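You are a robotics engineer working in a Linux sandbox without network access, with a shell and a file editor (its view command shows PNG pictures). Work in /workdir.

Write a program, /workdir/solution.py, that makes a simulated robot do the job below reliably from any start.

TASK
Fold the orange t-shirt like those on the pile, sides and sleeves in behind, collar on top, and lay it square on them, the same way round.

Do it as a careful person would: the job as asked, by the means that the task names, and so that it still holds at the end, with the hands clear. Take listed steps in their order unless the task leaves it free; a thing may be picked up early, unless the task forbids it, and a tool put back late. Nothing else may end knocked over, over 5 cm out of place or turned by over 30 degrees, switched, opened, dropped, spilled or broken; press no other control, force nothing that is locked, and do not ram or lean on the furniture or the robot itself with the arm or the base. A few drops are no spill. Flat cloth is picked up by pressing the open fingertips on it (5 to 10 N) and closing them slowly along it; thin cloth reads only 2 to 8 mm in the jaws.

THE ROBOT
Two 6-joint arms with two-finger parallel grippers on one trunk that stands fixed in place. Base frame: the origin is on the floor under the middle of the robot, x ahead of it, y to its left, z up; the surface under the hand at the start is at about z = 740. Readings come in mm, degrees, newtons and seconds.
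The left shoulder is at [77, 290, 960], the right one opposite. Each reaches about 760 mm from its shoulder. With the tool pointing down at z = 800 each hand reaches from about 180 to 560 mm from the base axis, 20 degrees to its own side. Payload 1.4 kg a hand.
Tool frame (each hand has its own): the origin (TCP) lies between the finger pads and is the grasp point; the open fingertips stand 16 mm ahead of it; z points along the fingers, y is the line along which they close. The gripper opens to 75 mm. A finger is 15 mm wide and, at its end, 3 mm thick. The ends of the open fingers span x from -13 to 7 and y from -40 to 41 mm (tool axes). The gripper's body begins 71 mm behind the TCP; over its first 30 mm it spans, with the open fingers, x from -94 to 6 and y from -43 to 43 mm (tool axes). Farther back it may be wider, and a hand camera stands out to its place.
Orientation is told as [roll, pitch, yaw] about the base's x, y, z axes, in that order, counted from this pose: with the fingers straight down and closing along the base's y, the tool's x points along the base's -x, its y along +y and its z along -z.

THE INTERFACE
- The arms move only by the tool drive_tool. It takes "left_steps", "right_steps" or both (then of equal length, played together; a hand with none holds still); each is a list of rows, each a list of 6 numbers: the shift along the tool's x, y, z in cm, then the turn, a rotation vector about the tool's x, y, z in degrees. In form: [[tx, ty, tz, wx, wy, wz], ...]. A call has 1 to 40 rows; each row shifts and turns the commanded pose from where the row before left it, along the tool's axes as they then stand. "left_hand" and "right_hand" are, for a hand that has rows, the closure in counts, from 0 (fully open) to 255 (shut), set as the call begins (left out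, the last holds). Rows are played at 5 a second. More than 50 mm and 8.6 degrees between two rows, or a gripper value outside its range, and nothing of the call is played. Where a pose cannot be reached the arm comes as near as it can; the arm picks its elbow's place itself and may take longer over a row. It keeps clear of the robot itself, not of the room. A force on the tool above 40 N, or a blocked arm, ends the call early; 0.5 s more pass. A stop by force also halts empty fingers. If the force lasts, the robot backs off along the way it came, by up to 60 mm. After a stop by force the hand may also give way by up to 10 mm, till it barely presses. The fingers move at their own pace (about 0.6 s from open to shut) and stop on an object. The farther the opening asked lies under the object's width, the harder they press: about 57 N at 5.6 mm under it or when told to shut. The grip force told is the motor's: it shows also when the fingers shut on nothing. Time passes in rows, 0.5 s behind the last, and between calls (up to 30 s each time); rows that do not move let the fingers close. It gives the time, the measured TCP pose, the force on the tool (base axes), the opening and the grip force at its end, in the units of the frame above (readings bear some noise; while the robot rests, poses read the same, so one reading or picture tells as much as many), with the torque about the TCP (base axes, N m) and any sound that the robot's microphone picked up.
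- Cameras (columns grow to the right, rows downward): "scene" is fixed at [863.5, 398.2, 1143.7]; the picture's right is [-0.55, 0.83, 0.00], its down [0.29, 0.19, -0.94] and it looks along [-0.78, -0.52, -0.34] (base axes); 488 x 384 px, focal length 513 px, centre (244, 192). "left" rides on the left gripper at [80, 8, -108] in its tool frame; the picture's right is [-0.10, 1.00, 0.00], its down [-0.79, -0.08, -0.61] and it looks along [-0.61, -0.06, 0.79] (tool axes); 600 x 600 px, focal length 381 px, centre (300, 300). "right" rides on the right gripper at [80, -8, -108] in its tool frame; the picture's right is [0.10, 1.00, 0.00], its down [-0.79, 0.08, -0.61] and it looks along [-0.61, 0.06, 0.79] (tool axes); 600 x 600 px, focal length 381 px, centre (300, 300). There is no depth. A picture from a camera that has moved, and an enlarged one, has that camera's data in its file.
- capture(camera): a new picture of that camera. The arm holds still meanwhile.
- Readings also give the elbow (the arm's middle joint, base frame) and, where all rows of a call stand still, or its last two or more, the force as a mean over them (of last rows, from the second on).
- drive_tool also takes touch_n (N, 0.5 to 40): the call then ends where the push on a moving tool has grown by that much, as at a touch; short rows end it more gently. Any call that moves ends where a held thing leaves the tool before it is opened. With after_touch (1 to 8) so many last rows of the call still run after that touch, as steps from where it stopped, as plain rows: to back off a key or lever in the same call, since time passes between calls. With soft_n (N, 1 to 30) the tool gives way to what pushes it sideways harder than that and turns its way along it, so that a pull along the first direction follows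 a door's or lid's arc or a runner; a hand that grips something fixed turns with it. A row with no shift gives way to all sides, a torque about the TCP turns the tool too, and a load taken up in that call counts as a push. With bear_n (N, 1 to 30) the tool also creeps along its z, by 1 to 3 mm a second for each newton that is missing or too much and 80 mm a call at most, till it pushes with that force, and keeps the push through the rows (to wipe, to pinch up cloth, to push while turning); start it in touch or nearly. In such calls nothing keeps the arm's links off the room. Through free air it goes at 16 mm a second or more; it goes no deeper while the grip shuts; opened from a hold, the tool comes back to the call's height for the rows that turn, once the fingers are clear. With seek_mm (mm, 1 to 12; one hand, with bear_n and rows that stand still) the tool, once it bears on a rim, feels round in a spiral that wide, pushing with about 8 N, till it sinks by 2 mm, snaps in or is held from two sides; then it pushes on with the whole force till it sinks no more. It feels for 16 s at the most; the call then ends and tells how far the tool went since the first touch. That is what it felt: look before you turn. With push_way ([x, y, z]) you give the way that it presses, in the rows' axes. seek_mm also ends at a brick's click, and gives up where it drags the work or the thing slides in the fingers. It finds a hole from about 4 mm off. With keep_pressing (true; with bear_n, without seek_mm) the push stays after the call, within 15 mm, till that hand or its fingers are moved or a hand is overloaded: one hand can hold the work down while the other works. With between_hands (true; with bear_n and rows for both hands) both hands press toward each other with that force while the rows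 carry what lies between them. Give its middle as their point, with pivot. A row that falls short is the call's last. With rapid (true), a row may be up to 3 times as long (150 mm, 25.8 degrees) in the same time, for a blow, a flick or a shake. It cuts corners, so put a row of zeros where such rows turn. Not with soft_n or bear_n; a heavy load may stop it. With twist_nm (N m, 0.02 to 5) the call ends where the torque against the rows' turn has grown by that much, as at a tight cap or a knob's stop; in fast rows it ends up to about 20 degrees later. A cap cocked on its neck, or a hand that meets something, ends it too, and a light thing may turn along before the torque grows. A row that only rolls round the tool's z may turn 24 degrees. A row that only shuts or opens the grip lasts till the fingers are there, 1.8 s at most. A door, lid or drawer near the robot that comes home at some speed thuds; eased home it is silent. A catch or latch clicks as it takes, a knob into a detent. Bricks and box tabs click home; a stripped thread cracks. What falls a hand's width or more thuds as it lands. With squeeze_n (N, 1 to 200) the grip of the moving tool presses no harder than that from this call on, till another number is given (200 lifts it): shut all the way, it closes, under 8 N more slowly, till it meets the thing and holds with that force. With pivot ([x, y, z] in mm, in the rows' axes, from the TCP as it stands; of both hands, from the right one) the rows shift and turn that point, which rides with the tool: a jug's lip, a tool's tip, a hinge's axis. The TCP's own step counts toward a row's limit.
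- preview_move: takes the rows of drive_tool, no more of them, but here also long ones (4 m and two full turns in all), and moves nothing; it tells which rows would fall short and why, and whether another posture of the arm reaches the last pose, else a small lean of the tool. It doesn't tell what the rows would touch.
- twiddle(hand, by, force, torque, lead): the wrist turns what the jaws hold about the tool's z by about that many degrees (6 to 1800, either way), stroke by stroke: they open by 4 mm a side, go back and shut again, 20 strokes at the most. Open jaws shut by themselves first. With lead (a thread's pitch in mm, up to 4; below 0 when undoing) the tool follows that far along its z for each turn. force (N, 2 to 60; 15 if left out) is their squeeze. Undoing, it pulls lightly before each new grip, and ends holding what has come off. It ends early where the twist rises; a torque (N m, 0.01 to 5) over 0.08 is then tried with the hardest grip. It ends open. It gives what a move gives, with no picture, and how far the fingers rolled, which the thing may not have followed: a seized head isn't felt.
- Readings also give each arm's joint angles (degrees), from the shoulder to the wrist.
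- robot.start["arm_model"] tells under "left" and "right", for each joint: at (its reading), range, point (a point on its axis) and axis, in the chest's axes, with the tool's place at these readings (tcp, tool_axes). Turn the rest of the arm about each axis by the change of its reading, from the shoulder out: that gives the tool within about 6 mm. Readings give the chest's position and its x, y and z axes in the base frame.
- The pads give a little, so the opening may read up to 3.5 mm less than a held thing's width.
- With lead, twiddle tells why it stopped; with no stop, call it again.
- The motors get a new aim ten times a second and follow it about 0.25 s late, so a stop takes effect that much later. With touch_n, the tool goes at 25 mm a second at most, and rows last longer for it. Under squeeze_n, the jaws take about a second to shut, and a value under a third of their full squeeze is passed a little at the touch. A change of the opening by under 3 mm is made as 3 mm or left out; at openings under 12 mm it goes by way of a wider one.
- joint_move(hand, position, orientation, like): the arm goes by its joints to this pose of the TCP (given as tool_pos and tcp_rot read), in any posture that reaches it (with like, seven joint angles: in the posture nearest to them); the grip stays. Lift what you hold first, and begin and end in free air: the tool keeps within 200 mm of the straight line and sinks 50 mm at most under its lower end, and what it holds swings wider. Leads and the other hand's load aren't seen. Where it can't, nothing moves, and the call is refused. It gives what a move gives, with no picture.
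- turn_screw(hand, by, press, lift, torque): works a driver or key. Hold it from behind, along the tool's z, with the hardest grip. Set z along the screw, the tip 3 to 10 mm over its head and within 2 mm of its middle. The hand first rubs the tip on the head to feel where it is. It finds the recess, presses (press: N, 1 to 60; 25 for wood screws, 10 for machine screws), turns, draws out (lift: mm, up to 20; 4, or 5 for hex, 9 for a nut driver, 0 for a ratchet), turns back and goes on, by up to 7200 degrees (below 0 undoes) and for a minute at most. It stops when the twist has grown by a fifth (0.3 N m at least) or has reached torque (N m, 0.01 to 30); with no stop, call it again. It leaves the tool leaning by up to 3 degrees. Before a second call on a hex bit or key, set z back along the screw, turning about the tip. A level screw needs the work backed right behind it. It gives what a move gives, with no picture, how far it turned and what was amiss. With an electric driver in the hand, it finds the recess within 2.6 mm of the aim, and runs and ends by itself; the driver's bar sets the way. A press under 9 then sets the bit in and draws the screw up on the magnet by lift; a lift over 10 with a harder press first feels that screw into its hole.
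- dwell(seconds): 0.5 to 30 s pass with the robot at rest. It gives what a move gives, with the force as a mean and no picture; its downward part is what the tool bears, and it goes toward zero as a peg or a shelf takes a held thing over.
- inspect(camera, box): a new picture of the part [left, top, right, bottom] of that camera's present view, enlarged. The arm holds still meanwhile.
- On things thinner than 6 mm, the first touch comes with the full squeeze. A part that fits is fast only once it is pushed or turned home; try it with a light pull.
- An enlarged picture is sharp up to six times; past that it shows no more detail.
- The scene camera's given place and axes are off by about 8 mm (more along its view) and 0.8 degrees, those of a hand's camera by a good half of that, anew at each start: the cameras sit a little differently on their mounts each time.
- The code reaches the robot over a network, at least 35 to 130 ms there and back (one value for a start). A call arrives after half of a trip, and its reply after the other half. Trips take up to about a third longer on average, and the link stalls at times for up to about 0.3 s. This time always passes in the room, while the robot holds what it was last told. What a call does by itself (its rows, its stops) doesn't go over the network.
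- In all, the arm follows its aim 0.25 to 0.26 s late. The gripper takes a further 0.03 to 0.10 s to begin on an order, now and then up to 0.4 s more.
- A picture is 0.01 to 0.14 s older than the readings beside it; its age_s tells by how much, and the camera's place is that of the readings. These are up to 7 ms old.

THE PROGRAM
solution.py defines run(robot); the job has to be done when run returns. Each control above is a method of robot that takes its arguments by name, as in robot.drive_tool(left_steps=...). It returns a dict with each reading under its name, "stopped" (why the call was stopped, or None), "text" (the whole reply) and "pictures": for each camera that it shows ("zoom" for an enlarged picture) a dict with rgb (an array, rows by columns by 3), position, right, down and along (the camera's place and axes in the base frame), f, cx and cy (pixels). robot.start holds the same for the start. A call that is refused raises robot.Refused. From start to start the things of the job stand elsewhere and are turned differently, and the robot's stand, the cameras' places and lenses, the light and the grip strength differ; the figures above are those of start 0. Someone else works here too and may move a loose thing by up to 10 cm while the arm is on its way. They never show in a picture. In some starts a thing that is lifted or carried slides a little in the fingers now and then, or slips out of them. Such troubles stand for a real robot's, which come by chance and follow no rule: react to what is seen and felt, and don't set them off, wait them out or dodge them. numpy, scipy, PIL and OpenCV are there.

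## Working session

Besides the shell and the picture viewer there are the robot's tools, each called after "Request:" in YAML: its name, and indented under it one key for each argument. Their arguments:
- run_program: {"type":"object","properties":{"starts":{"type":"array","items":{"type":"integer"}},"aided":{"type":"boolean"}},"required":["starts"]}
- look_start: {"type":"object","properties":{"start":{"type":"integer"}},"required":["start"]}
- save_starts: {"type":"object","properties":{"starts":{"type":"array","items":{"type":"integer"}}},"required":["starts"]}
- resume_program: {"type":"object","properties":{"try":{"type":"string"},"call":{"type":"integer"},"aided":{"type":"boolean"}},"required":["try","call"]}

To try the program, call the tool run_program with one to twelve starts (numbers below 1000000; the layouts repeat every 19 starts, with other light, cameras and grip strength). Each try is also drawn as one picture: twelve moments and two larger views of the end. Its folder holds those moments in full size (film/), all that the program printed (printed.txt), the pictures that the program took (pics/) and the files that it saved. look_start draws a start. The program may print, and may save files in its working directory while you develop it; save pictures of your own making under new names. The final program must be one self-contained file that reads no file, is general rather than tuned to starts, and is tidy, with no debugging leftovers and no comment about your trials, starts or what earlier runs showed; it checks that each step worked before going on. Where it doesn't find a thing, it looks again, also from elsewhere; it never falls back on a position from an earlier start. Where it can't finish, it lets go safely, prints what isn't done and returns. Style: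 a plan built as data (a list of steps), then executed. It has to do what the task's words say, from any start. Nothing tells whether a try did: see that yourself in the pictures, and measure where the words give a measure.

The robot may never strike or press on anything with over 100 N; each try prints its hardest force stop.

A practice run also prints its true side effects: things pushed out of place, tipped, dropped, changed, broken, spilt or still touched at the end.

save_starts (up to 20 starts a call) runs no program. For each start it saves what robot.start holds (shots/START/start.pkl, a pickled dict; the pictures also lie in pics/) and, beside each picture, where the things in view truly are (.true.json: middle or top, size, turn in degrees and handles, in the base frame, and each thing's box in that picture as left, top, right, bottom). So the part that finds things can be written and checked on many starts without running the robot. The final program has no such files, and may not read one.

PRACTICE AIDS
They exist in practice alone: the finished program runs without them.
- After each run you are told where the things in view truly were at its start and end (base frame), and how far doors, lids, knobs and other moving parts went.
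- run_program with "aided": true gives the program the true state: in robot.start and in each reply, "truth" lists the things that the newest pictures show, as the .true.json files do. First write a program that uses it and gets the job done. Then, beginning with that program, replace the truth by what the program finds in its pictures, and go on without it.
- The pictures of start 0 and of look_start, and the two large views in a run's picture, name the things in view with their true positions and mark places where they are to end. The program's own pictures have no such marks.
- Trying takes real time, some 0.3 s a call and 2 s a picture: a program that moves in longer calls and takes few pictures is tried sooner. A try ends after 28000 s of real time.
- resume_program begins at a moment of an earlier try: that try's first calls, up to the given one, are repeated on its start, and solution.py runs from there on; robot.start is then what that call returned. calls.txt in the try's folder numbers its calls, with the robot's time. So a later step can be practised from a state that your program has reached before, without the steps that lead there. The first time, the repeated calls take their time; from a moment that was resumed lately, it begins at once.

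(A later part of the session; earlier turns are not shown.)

Request:
run_program:
  starts: [1176,1177,1178,1179,1180,1181,1182,1183,1184,1185,1189,1193]
  aided: false

```text
start 1176: the program did not end by itself; ended at 220 s after 111 calls; force stops 0; side effects: party tee pile was pushed out of place; picture: runs/049_start1176/film.png
truly, at the start (base frame, mm): orange t-shirt middle [401.0, 89.0, 766.0], its own corners (two of the hem, then the upper outer ends) [[420.0, 91.0, 741.0], [366.0, 129.0, 741.0], [331.0, 153.0, 745.0], [491.0, 49.0, 741.0]], the middle of its top edge [355.0, 194.0, 741.0], 24% lying open
truly, at the end (base frame, mm): orange t-shirt middle [473.0, 105.0, 748.0], its own corners (two of the hem, then the upper outer ends) [[249.0, 59.0, 742.0], [277.0, -5.0, 742.0], [571.0, 153.0, 745.0], [590.0, 79.0, 744.0]], the middle of its top edge [652.0, 177.0, 742.0], 50% lying open
Step: find the pile
Step: find the shirt
Step: spread the shirt out, print up
Step: spread the shirt out, print up
Step: spread the shirt out, print up
Step: fold one side and its sleeve in behind
Step: fold the other side and its sleeve in behind
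Step: slide the pile nearer, if both hands cannot reach it
Step: fold the shirt in half and lay it square on the pile

start 1177: the program ran to its end; ended at 1244 s after 805 calls; force stops 0; side effects: party tee on the floor; picture: runs/049_start1177/film.png
truly, at the start (base frame, mm): orange t-shirt middle [487.0, 41.0, 766.0], its own corners (two of the hem, then the upper outer ends) [[501.0, 28.0, 741.0], [493.0, 94.0, 741.0], [487.0, 136.0, 745.0], [518.0, -53.0, 741.0]], the middle of its top edge [533.0, 147.0, 741.0], 24% lying open; folded orange t-shirt middle [513.0, -303.0, 771.0], turned -89.0 degrees; folded orange t-shirt middle [511.0, -300.0, 750.0], turned -91.0 degrees
truly, at the end (base frame, mm): 
Step: find the pile
Step: find the shirt
Step: spread the shirt out, print up
Step: spread the shirt out, print up
Step: spread the shirt out, print up
Step: spread the shirt out, print up
Step: spread the shirt out, print up
Step: fold one side and its sleeve in behind
Step: spread the shirt out, print up
Step: fold one side and its sleeve in behind
Step: fold the other side and its sleeve in behind
Step: fold the shirt in half and lay it square on the pile
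The shirt is to be folded again: its width is not right.
Step: find the shirt
Step: spread the shirt out, print up
Trouble: the shirt is not to be seen
Trouble: the shirt is not to be seen
Trouble: the shirt is not to be seen
Step: find the shirt
Trouble: the right hand holds no cloth
Trouble: the shirt is not to be seen
Trouble: the shirt is not to be seen
Step: find the shirt
Trouble: the right hand holds no cloth
Trouble: the shirt is not to be seen
Trouble: the shirt is not to be seen
Step: find the shirt
Trouble: the right hand holds no cloth
Trouble: the shirt is not to be seen
Trouble: the shirt is not to be seen
Step: find the shirt
Trouble: the right hand holds no cloth
Trouble: the shirt is not to be seen
Trouble: the shirt is not to be seen
Step: find the shirt
Trouble: the right hand holds no cloth
Trouble: the shirt is not to be seen
Trouble: the shirt is not to be seen
Step: find the shirt
Trouble: the right hand holds no cloth
Trouble: the shirt is not to be seen
Trouble: the shirt is not to be seen
Step: find the shirt
Trouble: the right hand holds no cloth
Trouble: the shirt is not to be seen
Trouble: the shirt is not to be seen
Step: find the shirt
Trouble: the right hand holds no cloth
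Trouble: the shirt is not to be seen
Trouble: the shirt is not to be seen
Step: find the shirt
Trouble: the right hand holds no cloth
Trouble: the shirt is not to be seen
Trouble: the shirt is not to be seen
Step: find the shirt
Trouble: the right hand holds no cloth
Trouble: the shirt is not to be seen
Trouble: the shirt is not to be seen
Not done: find the shirt; slide the pile aside, if it is in the way; spread the shirt out, print up; fold one side and its sleeve in behind; fold the other side and its sleeve in behind; slide the pile nearer, if both hands cannot reach it; fold the shirt in half and lay it square on the pile

start 1178: the program ran to its end; ended at 420 s after 186 calls; force stops 0; side effects: none; picture: runs/049_start1178/film.png
truly, at the start (base frame, mm): orange t-shirt middle [498.0, 46.0, 766.0], its own corners (two of the hem, then the upper outer ends) [[516.0, 40.0, 741.0], [480.0, 97.0, 741.0], [457.0, 132.0, 745.0], [565.0, -26.0, 741.0]], the middle of its top edge [494.0, 161.0, 741.0], 24% lying open; folded orange t-shirt middle [463.0, -353.0, 771.0], turned -89.0 degrees; folded orange t-shirt middle [461.0, -350.0, 750.0], turned -91.0 degrees
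truly, at the end (base frame, mm): orange t-shirt middle [452.0, -352.0, 798.0], its own corners (two of the hem, then the upper outer ends) [[529.0, -306.0, 790.0], [509.0, -385.0, 789.0], [512.0, -313.0, 804.0], [497.0, -387.0, 800.0]], the middle of its top edge [570.0, -349.0, 783.0], 28% lying open; folded orange t-shirt middle [463.0, -353.0, 771.0], turned -89.0 degrees; folded orange t-shirt middle [461.0, -350.0, 750.0], turned -91.0 degrees
Step: find the pile
Step: find the shirt
Step: spread the shirt out, print up
Step: spread the shirt out, print up
Step: spread the shirt out, print up
Step: fold one side and its sleeve in behind
Step: fold the other side and its sleeve in behind
Step: spread the shirt out, print up
Step: spread the shirt out, print up
Step: spread the shirt out, print up
Step: spread the shirt out, print up
Step: fold one side and its sleeve in behind
Step: fold the other side and its sleeve in behind
Step: fold the shirt in half and lay it square on the pile
The shirt lies folded on the pile.

start 1179: the program ran to its end; ended at 392 s after 163 calls; force stops 0; side effects: none; picture: runs/049_start1179/film.png
truly, at the start (base frame, mm): orange t-shirt middle [482.0, 164.0, 766.0], its own corners (two of the hem, then the upper outer ends) [[495.0, 178.0, 741.0], [429.0, 169.0, 741.0], [387.0, 162.0, 745.0], [576.0, 196.0, 741.0]], the middle of its top edge [376.0, 208.0, 741.0], 24% lying open
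truly, at the end (base frame, mm): orange t-shirt middle [768.0, -158.0, 796.0], its own corners (two of the hem, then the upper outer ends) [[769.0, -61.0, 783.0], [872.0, -134.0, 788.0], [768.0, -65.0, 801.0], [819.0, -150.0, 789.0]], the middle of its top edge [849.0, -71.0, 783.0], 29% lying open
Step: find the pile
Step: find the shirt
Step: spread the shirt out, print up
Step: spread the shirt out, print up
Step: spread the shirt out, print up
Step: fold one side and its sleeve in behind
Step: fold the other side and its sleeve in behind
Step: slide the pile nearer, if both hands cannot reach it
Step: fold the shirt in half and lay it square on the pile
Step: leave the pile where it stood
Step: leave the pile where it stood
Step: leave the pile where it stood
The shirt lies folded on the pile.

start 1180: the program ran to its end; ended at 821 s after 367 calls; force stops 0; side effects: none; picture: runs/049_start1180/film.png
truly, at the start (base frame, mm): orange t-shirt middle [483.0, 260.0, 766.0], its own corners (two of the hem, then the upper outer ends) [[502.0, 256.0, 741.0], [461.0, 308.0, 741.0], [434.0, 341.0, 745.0], [559.0, 196.0, 741.0]], the middle of its top edge [467.0, 374.0, 741.0], 24% lying open; folded orange t-shirt middle [513.0, -203.0, 771.0], turned -89.0 degrees; folded orange t-shirt middle [511.0, -200.0, 750.0], turned -91.0 degrees
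truly, at the end (base frame, mm): orange t-shirt middle [494.0, -208.0, 797.0], its own corners (two of the hem, then the upper outer ends) [[540.0, -166.0, 783.0], [544.0, -258.0, 793.0], [575.0, -172.0, 786.0], [523.0, -190.0, 786.0]], the middle of its top edge [607.0, -204.0, 793.0], 28% lying open; folded orange t-shirt middle [513.0, -203.0, 771.0], turned -89.0 degrees; folded orange t-shirt middle [511.0, -200.0, 750.0], turned -91.0 degrees
Step: find the pile
Step: find the shirt
Step: spread the shirt out, print up
Step: spread the shirt out, print up
Step: spread the shirt out, print up
Step: spread the shirt out, print up
Step: fold one side and its sleeve in behind
Step: spread the shirt out, print up
Step: fold one side and its sleeve in behind
Step: fold the other side and its sleeve in behind
Step: fold the shirt in half and lay it square on the pile
The shirt is to be folded again: its overhang is not right.
Step: find the shirt
Step: spread the shirt out, print up
Step: spread the shirt out, print up
Step: spread the shirt out, print up
Step: spread the shirt out, print up
Step: spread the shirt out, print up
Step: spread the shirt out, print up
Step: spread the shirt out, print up
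Step: spread the shirt out, print up
Step: fold one side and its sleeve in behind
Step: fold the other side and its sleeve in behind
Step: fold the shirt in half and lay it square on the pile
The shirt lies folded on the pile.

start 1181: the program ran to its end; ended at 304 s after 141 calls; force stops 0; side effects: none; picture: runs/049_start1181/film.png
truly, at the start (base frame, mm): orange t-shirt middle [537.0, 170.0, 766.0], its own corners (two of the hem, then the upper outer ends) [[556.0, 166.0, 741.0], [514.0, 218.0, 741.0], [488.0, 251.0, 745.0], [613.0, 106.0, 741.0]], the middle of its top edge [521.0, 283.0, 741.0], 24% lying open; folded orange t-shirt middle [463.0, -253.0, 771.0], turned -89.0 degrees; folded orange t-shirt middle [461.0, -250.0, 750.0], turned -91.0 degrees
truly, at the end (base frame, mm): orange t-shirt middle [448.0, -250.0, 797.0], its own corners (two of the hem, then the upper outer ends) [[513.0, -212.0, 788.0], [532.0, -285.0, 787.0], [492.0, -200.0, 806.0], [495.0, -240.0, 783.0]], the middle of its top edge [566.0, -261.0, 783.0], 26% lying open; folded orange t-shirt middle [463.0, -253.0, 771.0], turned -89.0 degrees; folded orange t-shirt middle [461.0, -250.0, 750.0], turned -91.0 degrees
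Step: find the pile
Step: find the shirt
Step: spread the shirt out, print up
Step: spread the shirt out, print up
Step: spread the shirt out, print up
Step: spread the shirt out, print up
Step: fold one side and its sleeve in behind
Step: spread the shirt out, print up
Step: fold one side and its sleeve in behind
Step: fold the other side and its sleeve in behind
Step: fold the shirt in half and lay it square on the pile
The shirt lies folded on the pile.

start 1182: the program ran to its end; ended at 1443 s after 660 calls; force stops 3, the hardest at 40 N; side effects: none; picture: runs/049_start1182/film.png
truly, at the start (base frame, mm): orange t-shirt middle [513.0, 196.0, 766.0], its own corners (two of the hem, then the upper outer ends) [[531.0, 201.0, 741.0], [470.0, 229.0, 741.0], [432.0, 245.0, 745.0], [609.0, 174.0, 741.0]], the middle of its top edge [446.0, 290.0, 741.0], 24% lying open
truly, at the end (base frame, mm): orange t-shirt middle [784.0, -134.0, 796.0], its own corners (two of the hem, then the upper outer ends) [[792.0, -52.0, 786.0], [889.0, -127.0, 787.0], [807.0, -68.0, 793.0], [833.0, -113.0, 789.0]], the middle of its top edge [876.0, -50.0, 783.0], 30% lying open
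read the shirt out, print up
Step: spread the shirt out, print up
Step: spread the shirt out, print up
Step: spread the shirt out, print up
Step: spread the shirt out, print up
Step: fold one side and its sleeve in behind
Step: fold the other side and its sleeve in behind
Step: slide the pile nearer, if both hands cannot reach it
Step: fold the shirt in half and lay it square on the pile
The shirt is to be folded again: its place is not right.
Step: find the shirt
Step: slide the pile aside, if it is in the way
Step: slide the pile aside, if it is in the way
Step: slide the pile aside, if it is in the way
Step: spread the shirt out, print up
Step: spread the shirt out, print up
Step: spread the shirt out, print up
Step: spread the shirt out, print up
Trouble: a move was cut short: stopped in row 4 (right hand): the force on the tool passed its limit at 40 N (the readings are from after the stop); the commanded pose is now the measured one
Step: spread the shirt out, print up
Step: spread the shirt out, print up
Step: spread the shirt out, print up
Step: fold one side and its sleeve in behind
Step: fold the other side and its sleeve in behind
Step: slide the pile nearer, if both hands cannot reach it
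Step: fold the shirt in half and lay it square on the pile
The shirt is to be folded again: its collar is not right.
Step: find the shirt
Step: slide the pile aside, if it is in the way
Step: slide the pile aside, if it is in the way
Trouble: a move was cut short: stopped in row 4 (right hand): the force on the tool passed its limit at 40 N (the readings are from after the stop); the commanded pose is now the measured one
Step: slide the pile aside, if it is in the way
Step: spread the shirt out, print up
Step: spread the shirt out, print up
Step: spread the shirt out, print up
Step: spread the shirt out, print up
Step: spread the shirt out, print up
Step: spread the shirt out, print up
Step: fold one side and its sleeve in behind
Step: fold the other side and its sleeve in behind
Step: slide the pile nearer, if both hands cannot reach it
Step: fold the shirt in half and lay it square on the pile
Step: leave the pile where it stood
Step: leave the pile where it stood
Trouble: a move was cut short: stopped in row 7 (right hand): the force on the tool passed its limit at 40 N (the readings are from after the stop); the commanded pose is now the measured one
Step: leave the pile where it stood
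Step: leave the pile where it stood
The shirt lies folded on the pile.

start 1183: the program ran to its end; ended at 378 s after 179 calls; force stops 0; side effects: none; picture: runs/049_start1183/film.png
truly, at the start (base frame, mm): orange t-shirt middle [443.0, 48.0, 766.0], its own corners (two of the hem, then the upper outer ends) [[459.0, 39.0, 741.0], [434.0, 101.0, 741.0], [418.0, 140.0, 745.0], [497.0, -35.0, 741.0]], the middle of its top edge [460.0, 161.0, 741.0], 24% lying open; folded orange t-shirt middle [463.0, -353.0, 771.0], turned -89.0 degrees; folded orange t-shirt middle [461.0, -350.0, 750.0], turned -91.0 degrees
truly, at the end (base frame, mm): orange t-shirt middle [452.0, -352.0, 798.0], its own corners (two of the hem, then the upper outer ends) [[530.0, -300.0, 784.0], [504.0, -377.0, 793.0], [528.0, -340.0, 783.0], [502.0, -350.0, 797.0]], the middle of its top edge [573.0, -364.0, 783.0], 30% lying open; folded orange t-shirt middle [463.0, -353.0, 771.0], turned -89.0 degrees; folded orange t-shirt middle [461.0, -350.0, 750.0], turned -91.0 degrees
Step: find the pile
Step: find the shirt
Step: spread the shirt out, print up
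Step: spread the shirt out, print up
Step: spread the shirt out, print up
Step: spread the shirt out, print up
Step: spread the shirt out, print up
Step: spread the shirt out, print up
Step: fold one side and its sleeve in behind
Step: fold the other side and its sleeve in behind
Step: fold the shirt in half and lay it square on the pile
The shirt lies folded on the pile.

start 1184: the program ran to its end; ended at 721 s after 352 calls; force stops 0; side effects: none; picture: runs/049_start1184/film.png
truly, at the start (base frame, mm): orange t-shirt middle [530.0, 174.0, 766.0], its own corners (two of the hem, then the upper outer ends) [[546.0, 164.0, 741.0], [524.0, 227.0, 741.0], [510.0, 266.0, 745.0], [580.0, 88.0, 741.0]], the middle of its top edge [553.0, 286.0, 741.0], 24% lying open; folded orange t-shirt middle [463.0, -203.0, 771.0], turned -89.0 degrees; folded orange t-shirt middle [461.0, -200.0, 750.0], turned -91.0 degrees
truly, at the end (base frame, mm): orange t-shirt middle [458.0, -216.0, 797.0], its own corners (two of the hem, then the upper outer ends) [[509.0, -120.0, 783.0], [521.0, -240.0, 783.0], [537.0, -224.0, 799.0], [500.0, -198.0, 785.0]], the middle of its top edge [576.0, -202.0, 785.0], 31% lying open; folded orange t-shirt middle [468.0, -211.0, 771.0], turned -80.0 degrees
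Step: find the pile
Step: find the shirt
Step: spread the shirt out, print up
Step: spread the shirt out, print up
Step: spread the shirt out, print up
Step: spread the shirt out, print up
Step: spread the shirt out, print up
Step: fold one side and its sleeve in behind
Step: fold the other side and its sleeve in behind
Step: fold the shirt in half and lay it square on the pile
The shirt is to be folded again: its overhang is not right.
Step: find the shirt
Step: spread the shirt out, print up
Step: spread the shirt out, print up
Step: spread the shirt out, print up
Step: spread the shirt out, print up
Step: spread the shirt out, print up
Step: spread the shirt out, print up
Step: fold one side and its sleeve in behind
Step: spread the shirt out, print up
Step: fold one side and its sleeve in behind
Step: fold the other side and its sleeve in behind
Step: fold the shirt in half and lay it square on the pile
The shirt lies folded on the pile.

start 1185: the program ran to its end; ended at 297 s after 141 calls; force stops 0; side effects: none; picture: runs/049_start1185/film.png
truly, at the start (base frame, mm): orange t-shirt middle [506.0, 24.0, 766.0], its own corners (two of the hem, then the upper outer ends) [[519.0, 11.0, 741.0], [512.0, 77.0, 741.0], [507.0, 119.0, 745.0], [536.0, -70.0, 741.0]], the middle of its top edge [553.0, 129.0, 741.0], 24% lying open; folded orange t-shirt middle [463.0, -353.0, 771.0], turned -89.0 degrees; folded orange t-shirt middle [461.0, -350.0, 750.0], turned -91.0 degrees
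truly, at the end (base frame, mm): orange t-shirt middle [442.0, -357.0, 798.0], its own corners (two of the hem, then the upper outer ends) [[520.0, -341.0, 786.0], [507.0, -367.0, 790.0], [498.0, -336.0, 805.0], [480.0, -354.0, 793.0]], the middle of its top edge [562.0, -350.0, 794.0], 26% lying open; folded orange t-shirt middle [463.0, -353.0, 771.0], turned -89.0 degrees; folded orange t-shirt middle [461.0, -350.0, 750.0], turned -91.0 degrees
Step: find the pile
Step: find the shirt
Step: spread the shirt out, print up
Step: spread the shirt out, print up
Step: spread the shirt out, print up
Step: spread the shirt out, print up
Step: spread the shirt out, print up
Step: fold one side and its sleeve in behind
Step: fold the other side and its sleeve in behind
Step: fold the shirt in half and lay it square on the pile
The shirt lies folded on the pile.

start 1189: the program ran to its end; ended at 1094 s after 493 calls; force stops 0; side effects: none; picture: runs/049_start1189/film.png
truly, at the start (base frame, mm): orange t-shirt middle [415.0, -329.0, 766.0], its own corners (two of the hem, then the upper outer ends) [[422.0, -346.0, 741.0], [441.0, -282.0, 741.0], [452.0, -241.0, 745.0], [407.0, -428.0, 741.0]], the middle of its top edge [498.0, -249.0, 741.0], 24% lying open; folded orange t-shirt middle [148.0, -577.0, 771.0], turned -134.0 degrees; folded orange t-shirt middle [150.0, -573.0, 750.0], turned -136.0 degrees
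truly, at the end (base frame, mm): orange t-shirt middle [149.0, -572.0, 798.0], its own corners (two of the hem, then the upper outer ends) [[231.0, -611.0, 786.0], [157.0, -628.0, 786.0], [194.0, -617.0, 783.0], [160.0, -655.0, 792.0]], the middle of its top edge [236.0, -664.0, 783.0], 29% lying open; folded orange t-shirt middle [160.0, -583.0, 771.0], turned -136.0 degrees; folded orange t-shirt middle [157.0, -584.0, 750.0], turned -139.0 degrees
Step: find the pile
Step: find the shirt
Step: spread the shirt out, print up
Step: spread the shirt out, print up
Step: spread the shirt out, print up
Step: fold one side and its sleeve in behind
Step: fold the other side and its sleeve in behind
Step: slide the pile nearer, if both hands cannot reach it
Step: slide the pile nearer, if both hands cannot reach it
Step: slide the pile nearer, if both hands cannot reach it
Step: slide the pile nearer, if both hands cannot reach it
Step: slide the pile nearer, if both hands cannot reach it
Step: fold the shirt in half and lay it square on the pile
The shirt is to be folded again: its width is not right.
Step: find the shirt
Step: slide the pile aside, if it is in the way
Step: slide the pile aside, if it is in the way
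Step: slide the pile aside, if it is in the way
Step: slide the pile aside, if it is in the way
Step: spread the shirt out, print up
Step: spread the shirt out, print up
Step: spread the shirt out, print up
Step: fold one side and its sleeve in behind
Step: spread the shirt out, print up
Step: fold one side and its sleeve in behind
Step: fold the other side and its sleeve in behind
Step: slide the pile nearer, if both hands cannot reach it
Step: slide the pile nearer, if both hands cannot reach it
Step: slide the pile nearer, if both hands cannot reach it
Step: slide the pile nearer, if both hands cannot reach it
Step: slide the pile nearer, if both hands cannot reach it
Step: slide the pile nearer, if both hands cannot reach it
Step: slide the pile nearer, if both hands cannot reach it
Step: fold the shirt in half and lay it square on the pile
Step: leave the pile where it stood
Step: leave the pile where it stood
Step: leave the pile where it stood
Step: leave the pile where it stood
Step: leave the pile where it stood
The shirt lies folded on the pile.

start 1193: the program ran to its end; ended at 773 s after 350 calls; force stops 0; side effects: none; picture: runs/049_start1193/film.png
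truly, at the start (base frame, mm): orange t-shirt middle [287.0, 449.0, 766.0], its own corners (two of the hem, then the upper outer ends) [[306.0, 451.0, 741.0], [251.0, 488.0, 741.0], [215.0, 511.0, 745.0], [378.0, 411.0, 741.0]], the middle of its top edge [237.0, 553.0, 741.0], 24% lying open; folded orange t-shirt middle [612.0, 113.0, 771.0], turned -44.0 degrees; folded orange t-shirt middle [609.0, 114.0, 750.0], turned -46.0 degrees
truly, at the end (base frame, mm): orange t-shirt middle [599.0, 97.0, 797.0], its own corners (two of the hem, then the upper outer ends) [[617.0, 152.0, 786.0], [675.0, 124.0, 785.0], [618.0, 182.0, 794.0], [663.0, 121.0, 790.0]], the middle of its top edge [698.0, 179.0, 782.0], 28% lying open
Step: find the pile
Step: find the shirt
Step: slide the pile aside, if it is in the way
Step: slide the pile aside, if it is in the way
Step: slide the pile aside, if it is in the way
Step: slide the pile aside, if it is in the way
Step: spread the shirt out, print up
Step: spread the shirt out, print up
Step: spread the shirt out, print up
Step: spread the shirt out, print up
Step: spread the shirt out, print up
Step: spread the shirt out, print up
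Step: spread the shirt out, print up
Step: spread the shirt out, print up
Step: spread the shirt out, print up
Step: spread the shirt out, print up
Step: spread the shirt out, print up
Step: spread the shirt out, print up
Step: fold one side and its sleeve in behind
Step: fold the other side and its sleeve in behind
Step: slide the pile nearer, if both hands cannot reach it
Step: fold the shirt in half and lay it square on the pile
Step: leave the pile where it stood
Step: leave the pile where it stood
Step: leave the pile where it stood
The shirt lies folded on the pile.
```

```bash
cd /workdir; ls runs/049_start1176; tail -20 runs/049_start1176/printed.txt; tail -15 runs/049_start1176/calls.txt | cut -c1-400; ls -la --time-style=full-iso runs/049_start1176/pics | tail -8; ls -la --time-style=full-iso runs/049_start1176
```

```text
calls.txt
film
film.png
pics
printed.txt
solution.py
Step: find the pile
Step: find the shirt
Step: spread the shirt out, print up
Step: spread the shirt out, print up
Step: spread the shirt out, print up
Step: fold one side and its sleeve in behind
Step: fold the other side and its sleeve in behind
Step: slide the pile nearer, if both hands cannot reach it
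Step: fold the shirt in half and lay it square on the pile
97 189.5 s drive_tool
98 190.4 s drive_tool
99 194.3 s drive_tool
100 194.4 s capture
101 194.6 s capture
102 206.2 s drive_tool
103 208.6 s drive_tool
104 212.4 s drive_tool
105 213.9 s drive_tool
106 217.4 s drive_tool
107 217.4 s capture
108 217.7 s capture
109 220.2 s drive_tool
110 220.2 s capture
111 220.5 s capture
-rw-r--r-- 1 agent agent    193 1970-01-01 00:00:00.000000000 +0000 133_left.json
-rw-r--r-- 1 agent agent 451429 1970-01-01 00:00:00.000000000 +0000 133_left.png
-rw-r--r-- 1 agent agent    199 1970-01-01 00:00:00.000000000 +0000 134_right.json
-rw-r--r-- 1 agent agent 554157 1970-01-01 00:00:00.000000000 +0000 134_right.png
-rw-r--r-- 1 agent agent    201 1970-01-01 00:00:00.000000000 +0000 136_left.json
-rw-r--r-- 1 agent agent 455891 1970-01-01 00:00:00.000000000 +0000 136_left.png
-rw-r--r-- 1 agent agent    198 1970-01-01 00:00:00.000000000 +0000 137_right.json
-rw-r--r-- 1 agent agent 554288 1970-01-01 00:00:00.000000000 +0000 137_right.png
total 1380
drwxr-xr-x   4 agent agent    4096 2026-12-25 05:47:11.187410539 +0000 .
drwxr-xr-x 236 agent agent   12288 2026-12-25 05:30:49.619363614 +0000 ..
-rw-r--r--   1 agent agent    2287 1970-01-01 00:00:00.000000000 +0000 calls.txt
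drwxr-xr-x   2 agent agent    4096 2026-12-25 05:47:11.135410537 +0000 film
-rw-r--r--   1 agent agent 1274167 1970-01-01 00:00:00.000000000 +0000 film.png
drwxr-xr-x   2 agent agent    4096 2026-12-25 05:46:27.526085887 +0000 pics
-rw-r--r--   1 agent agent     366 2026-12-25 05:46:23.463408258 +0000 printed.txt
-rw-r--r--   1 agent agent  100694 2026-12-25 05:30:21.644587054 +0000 solution.py
```

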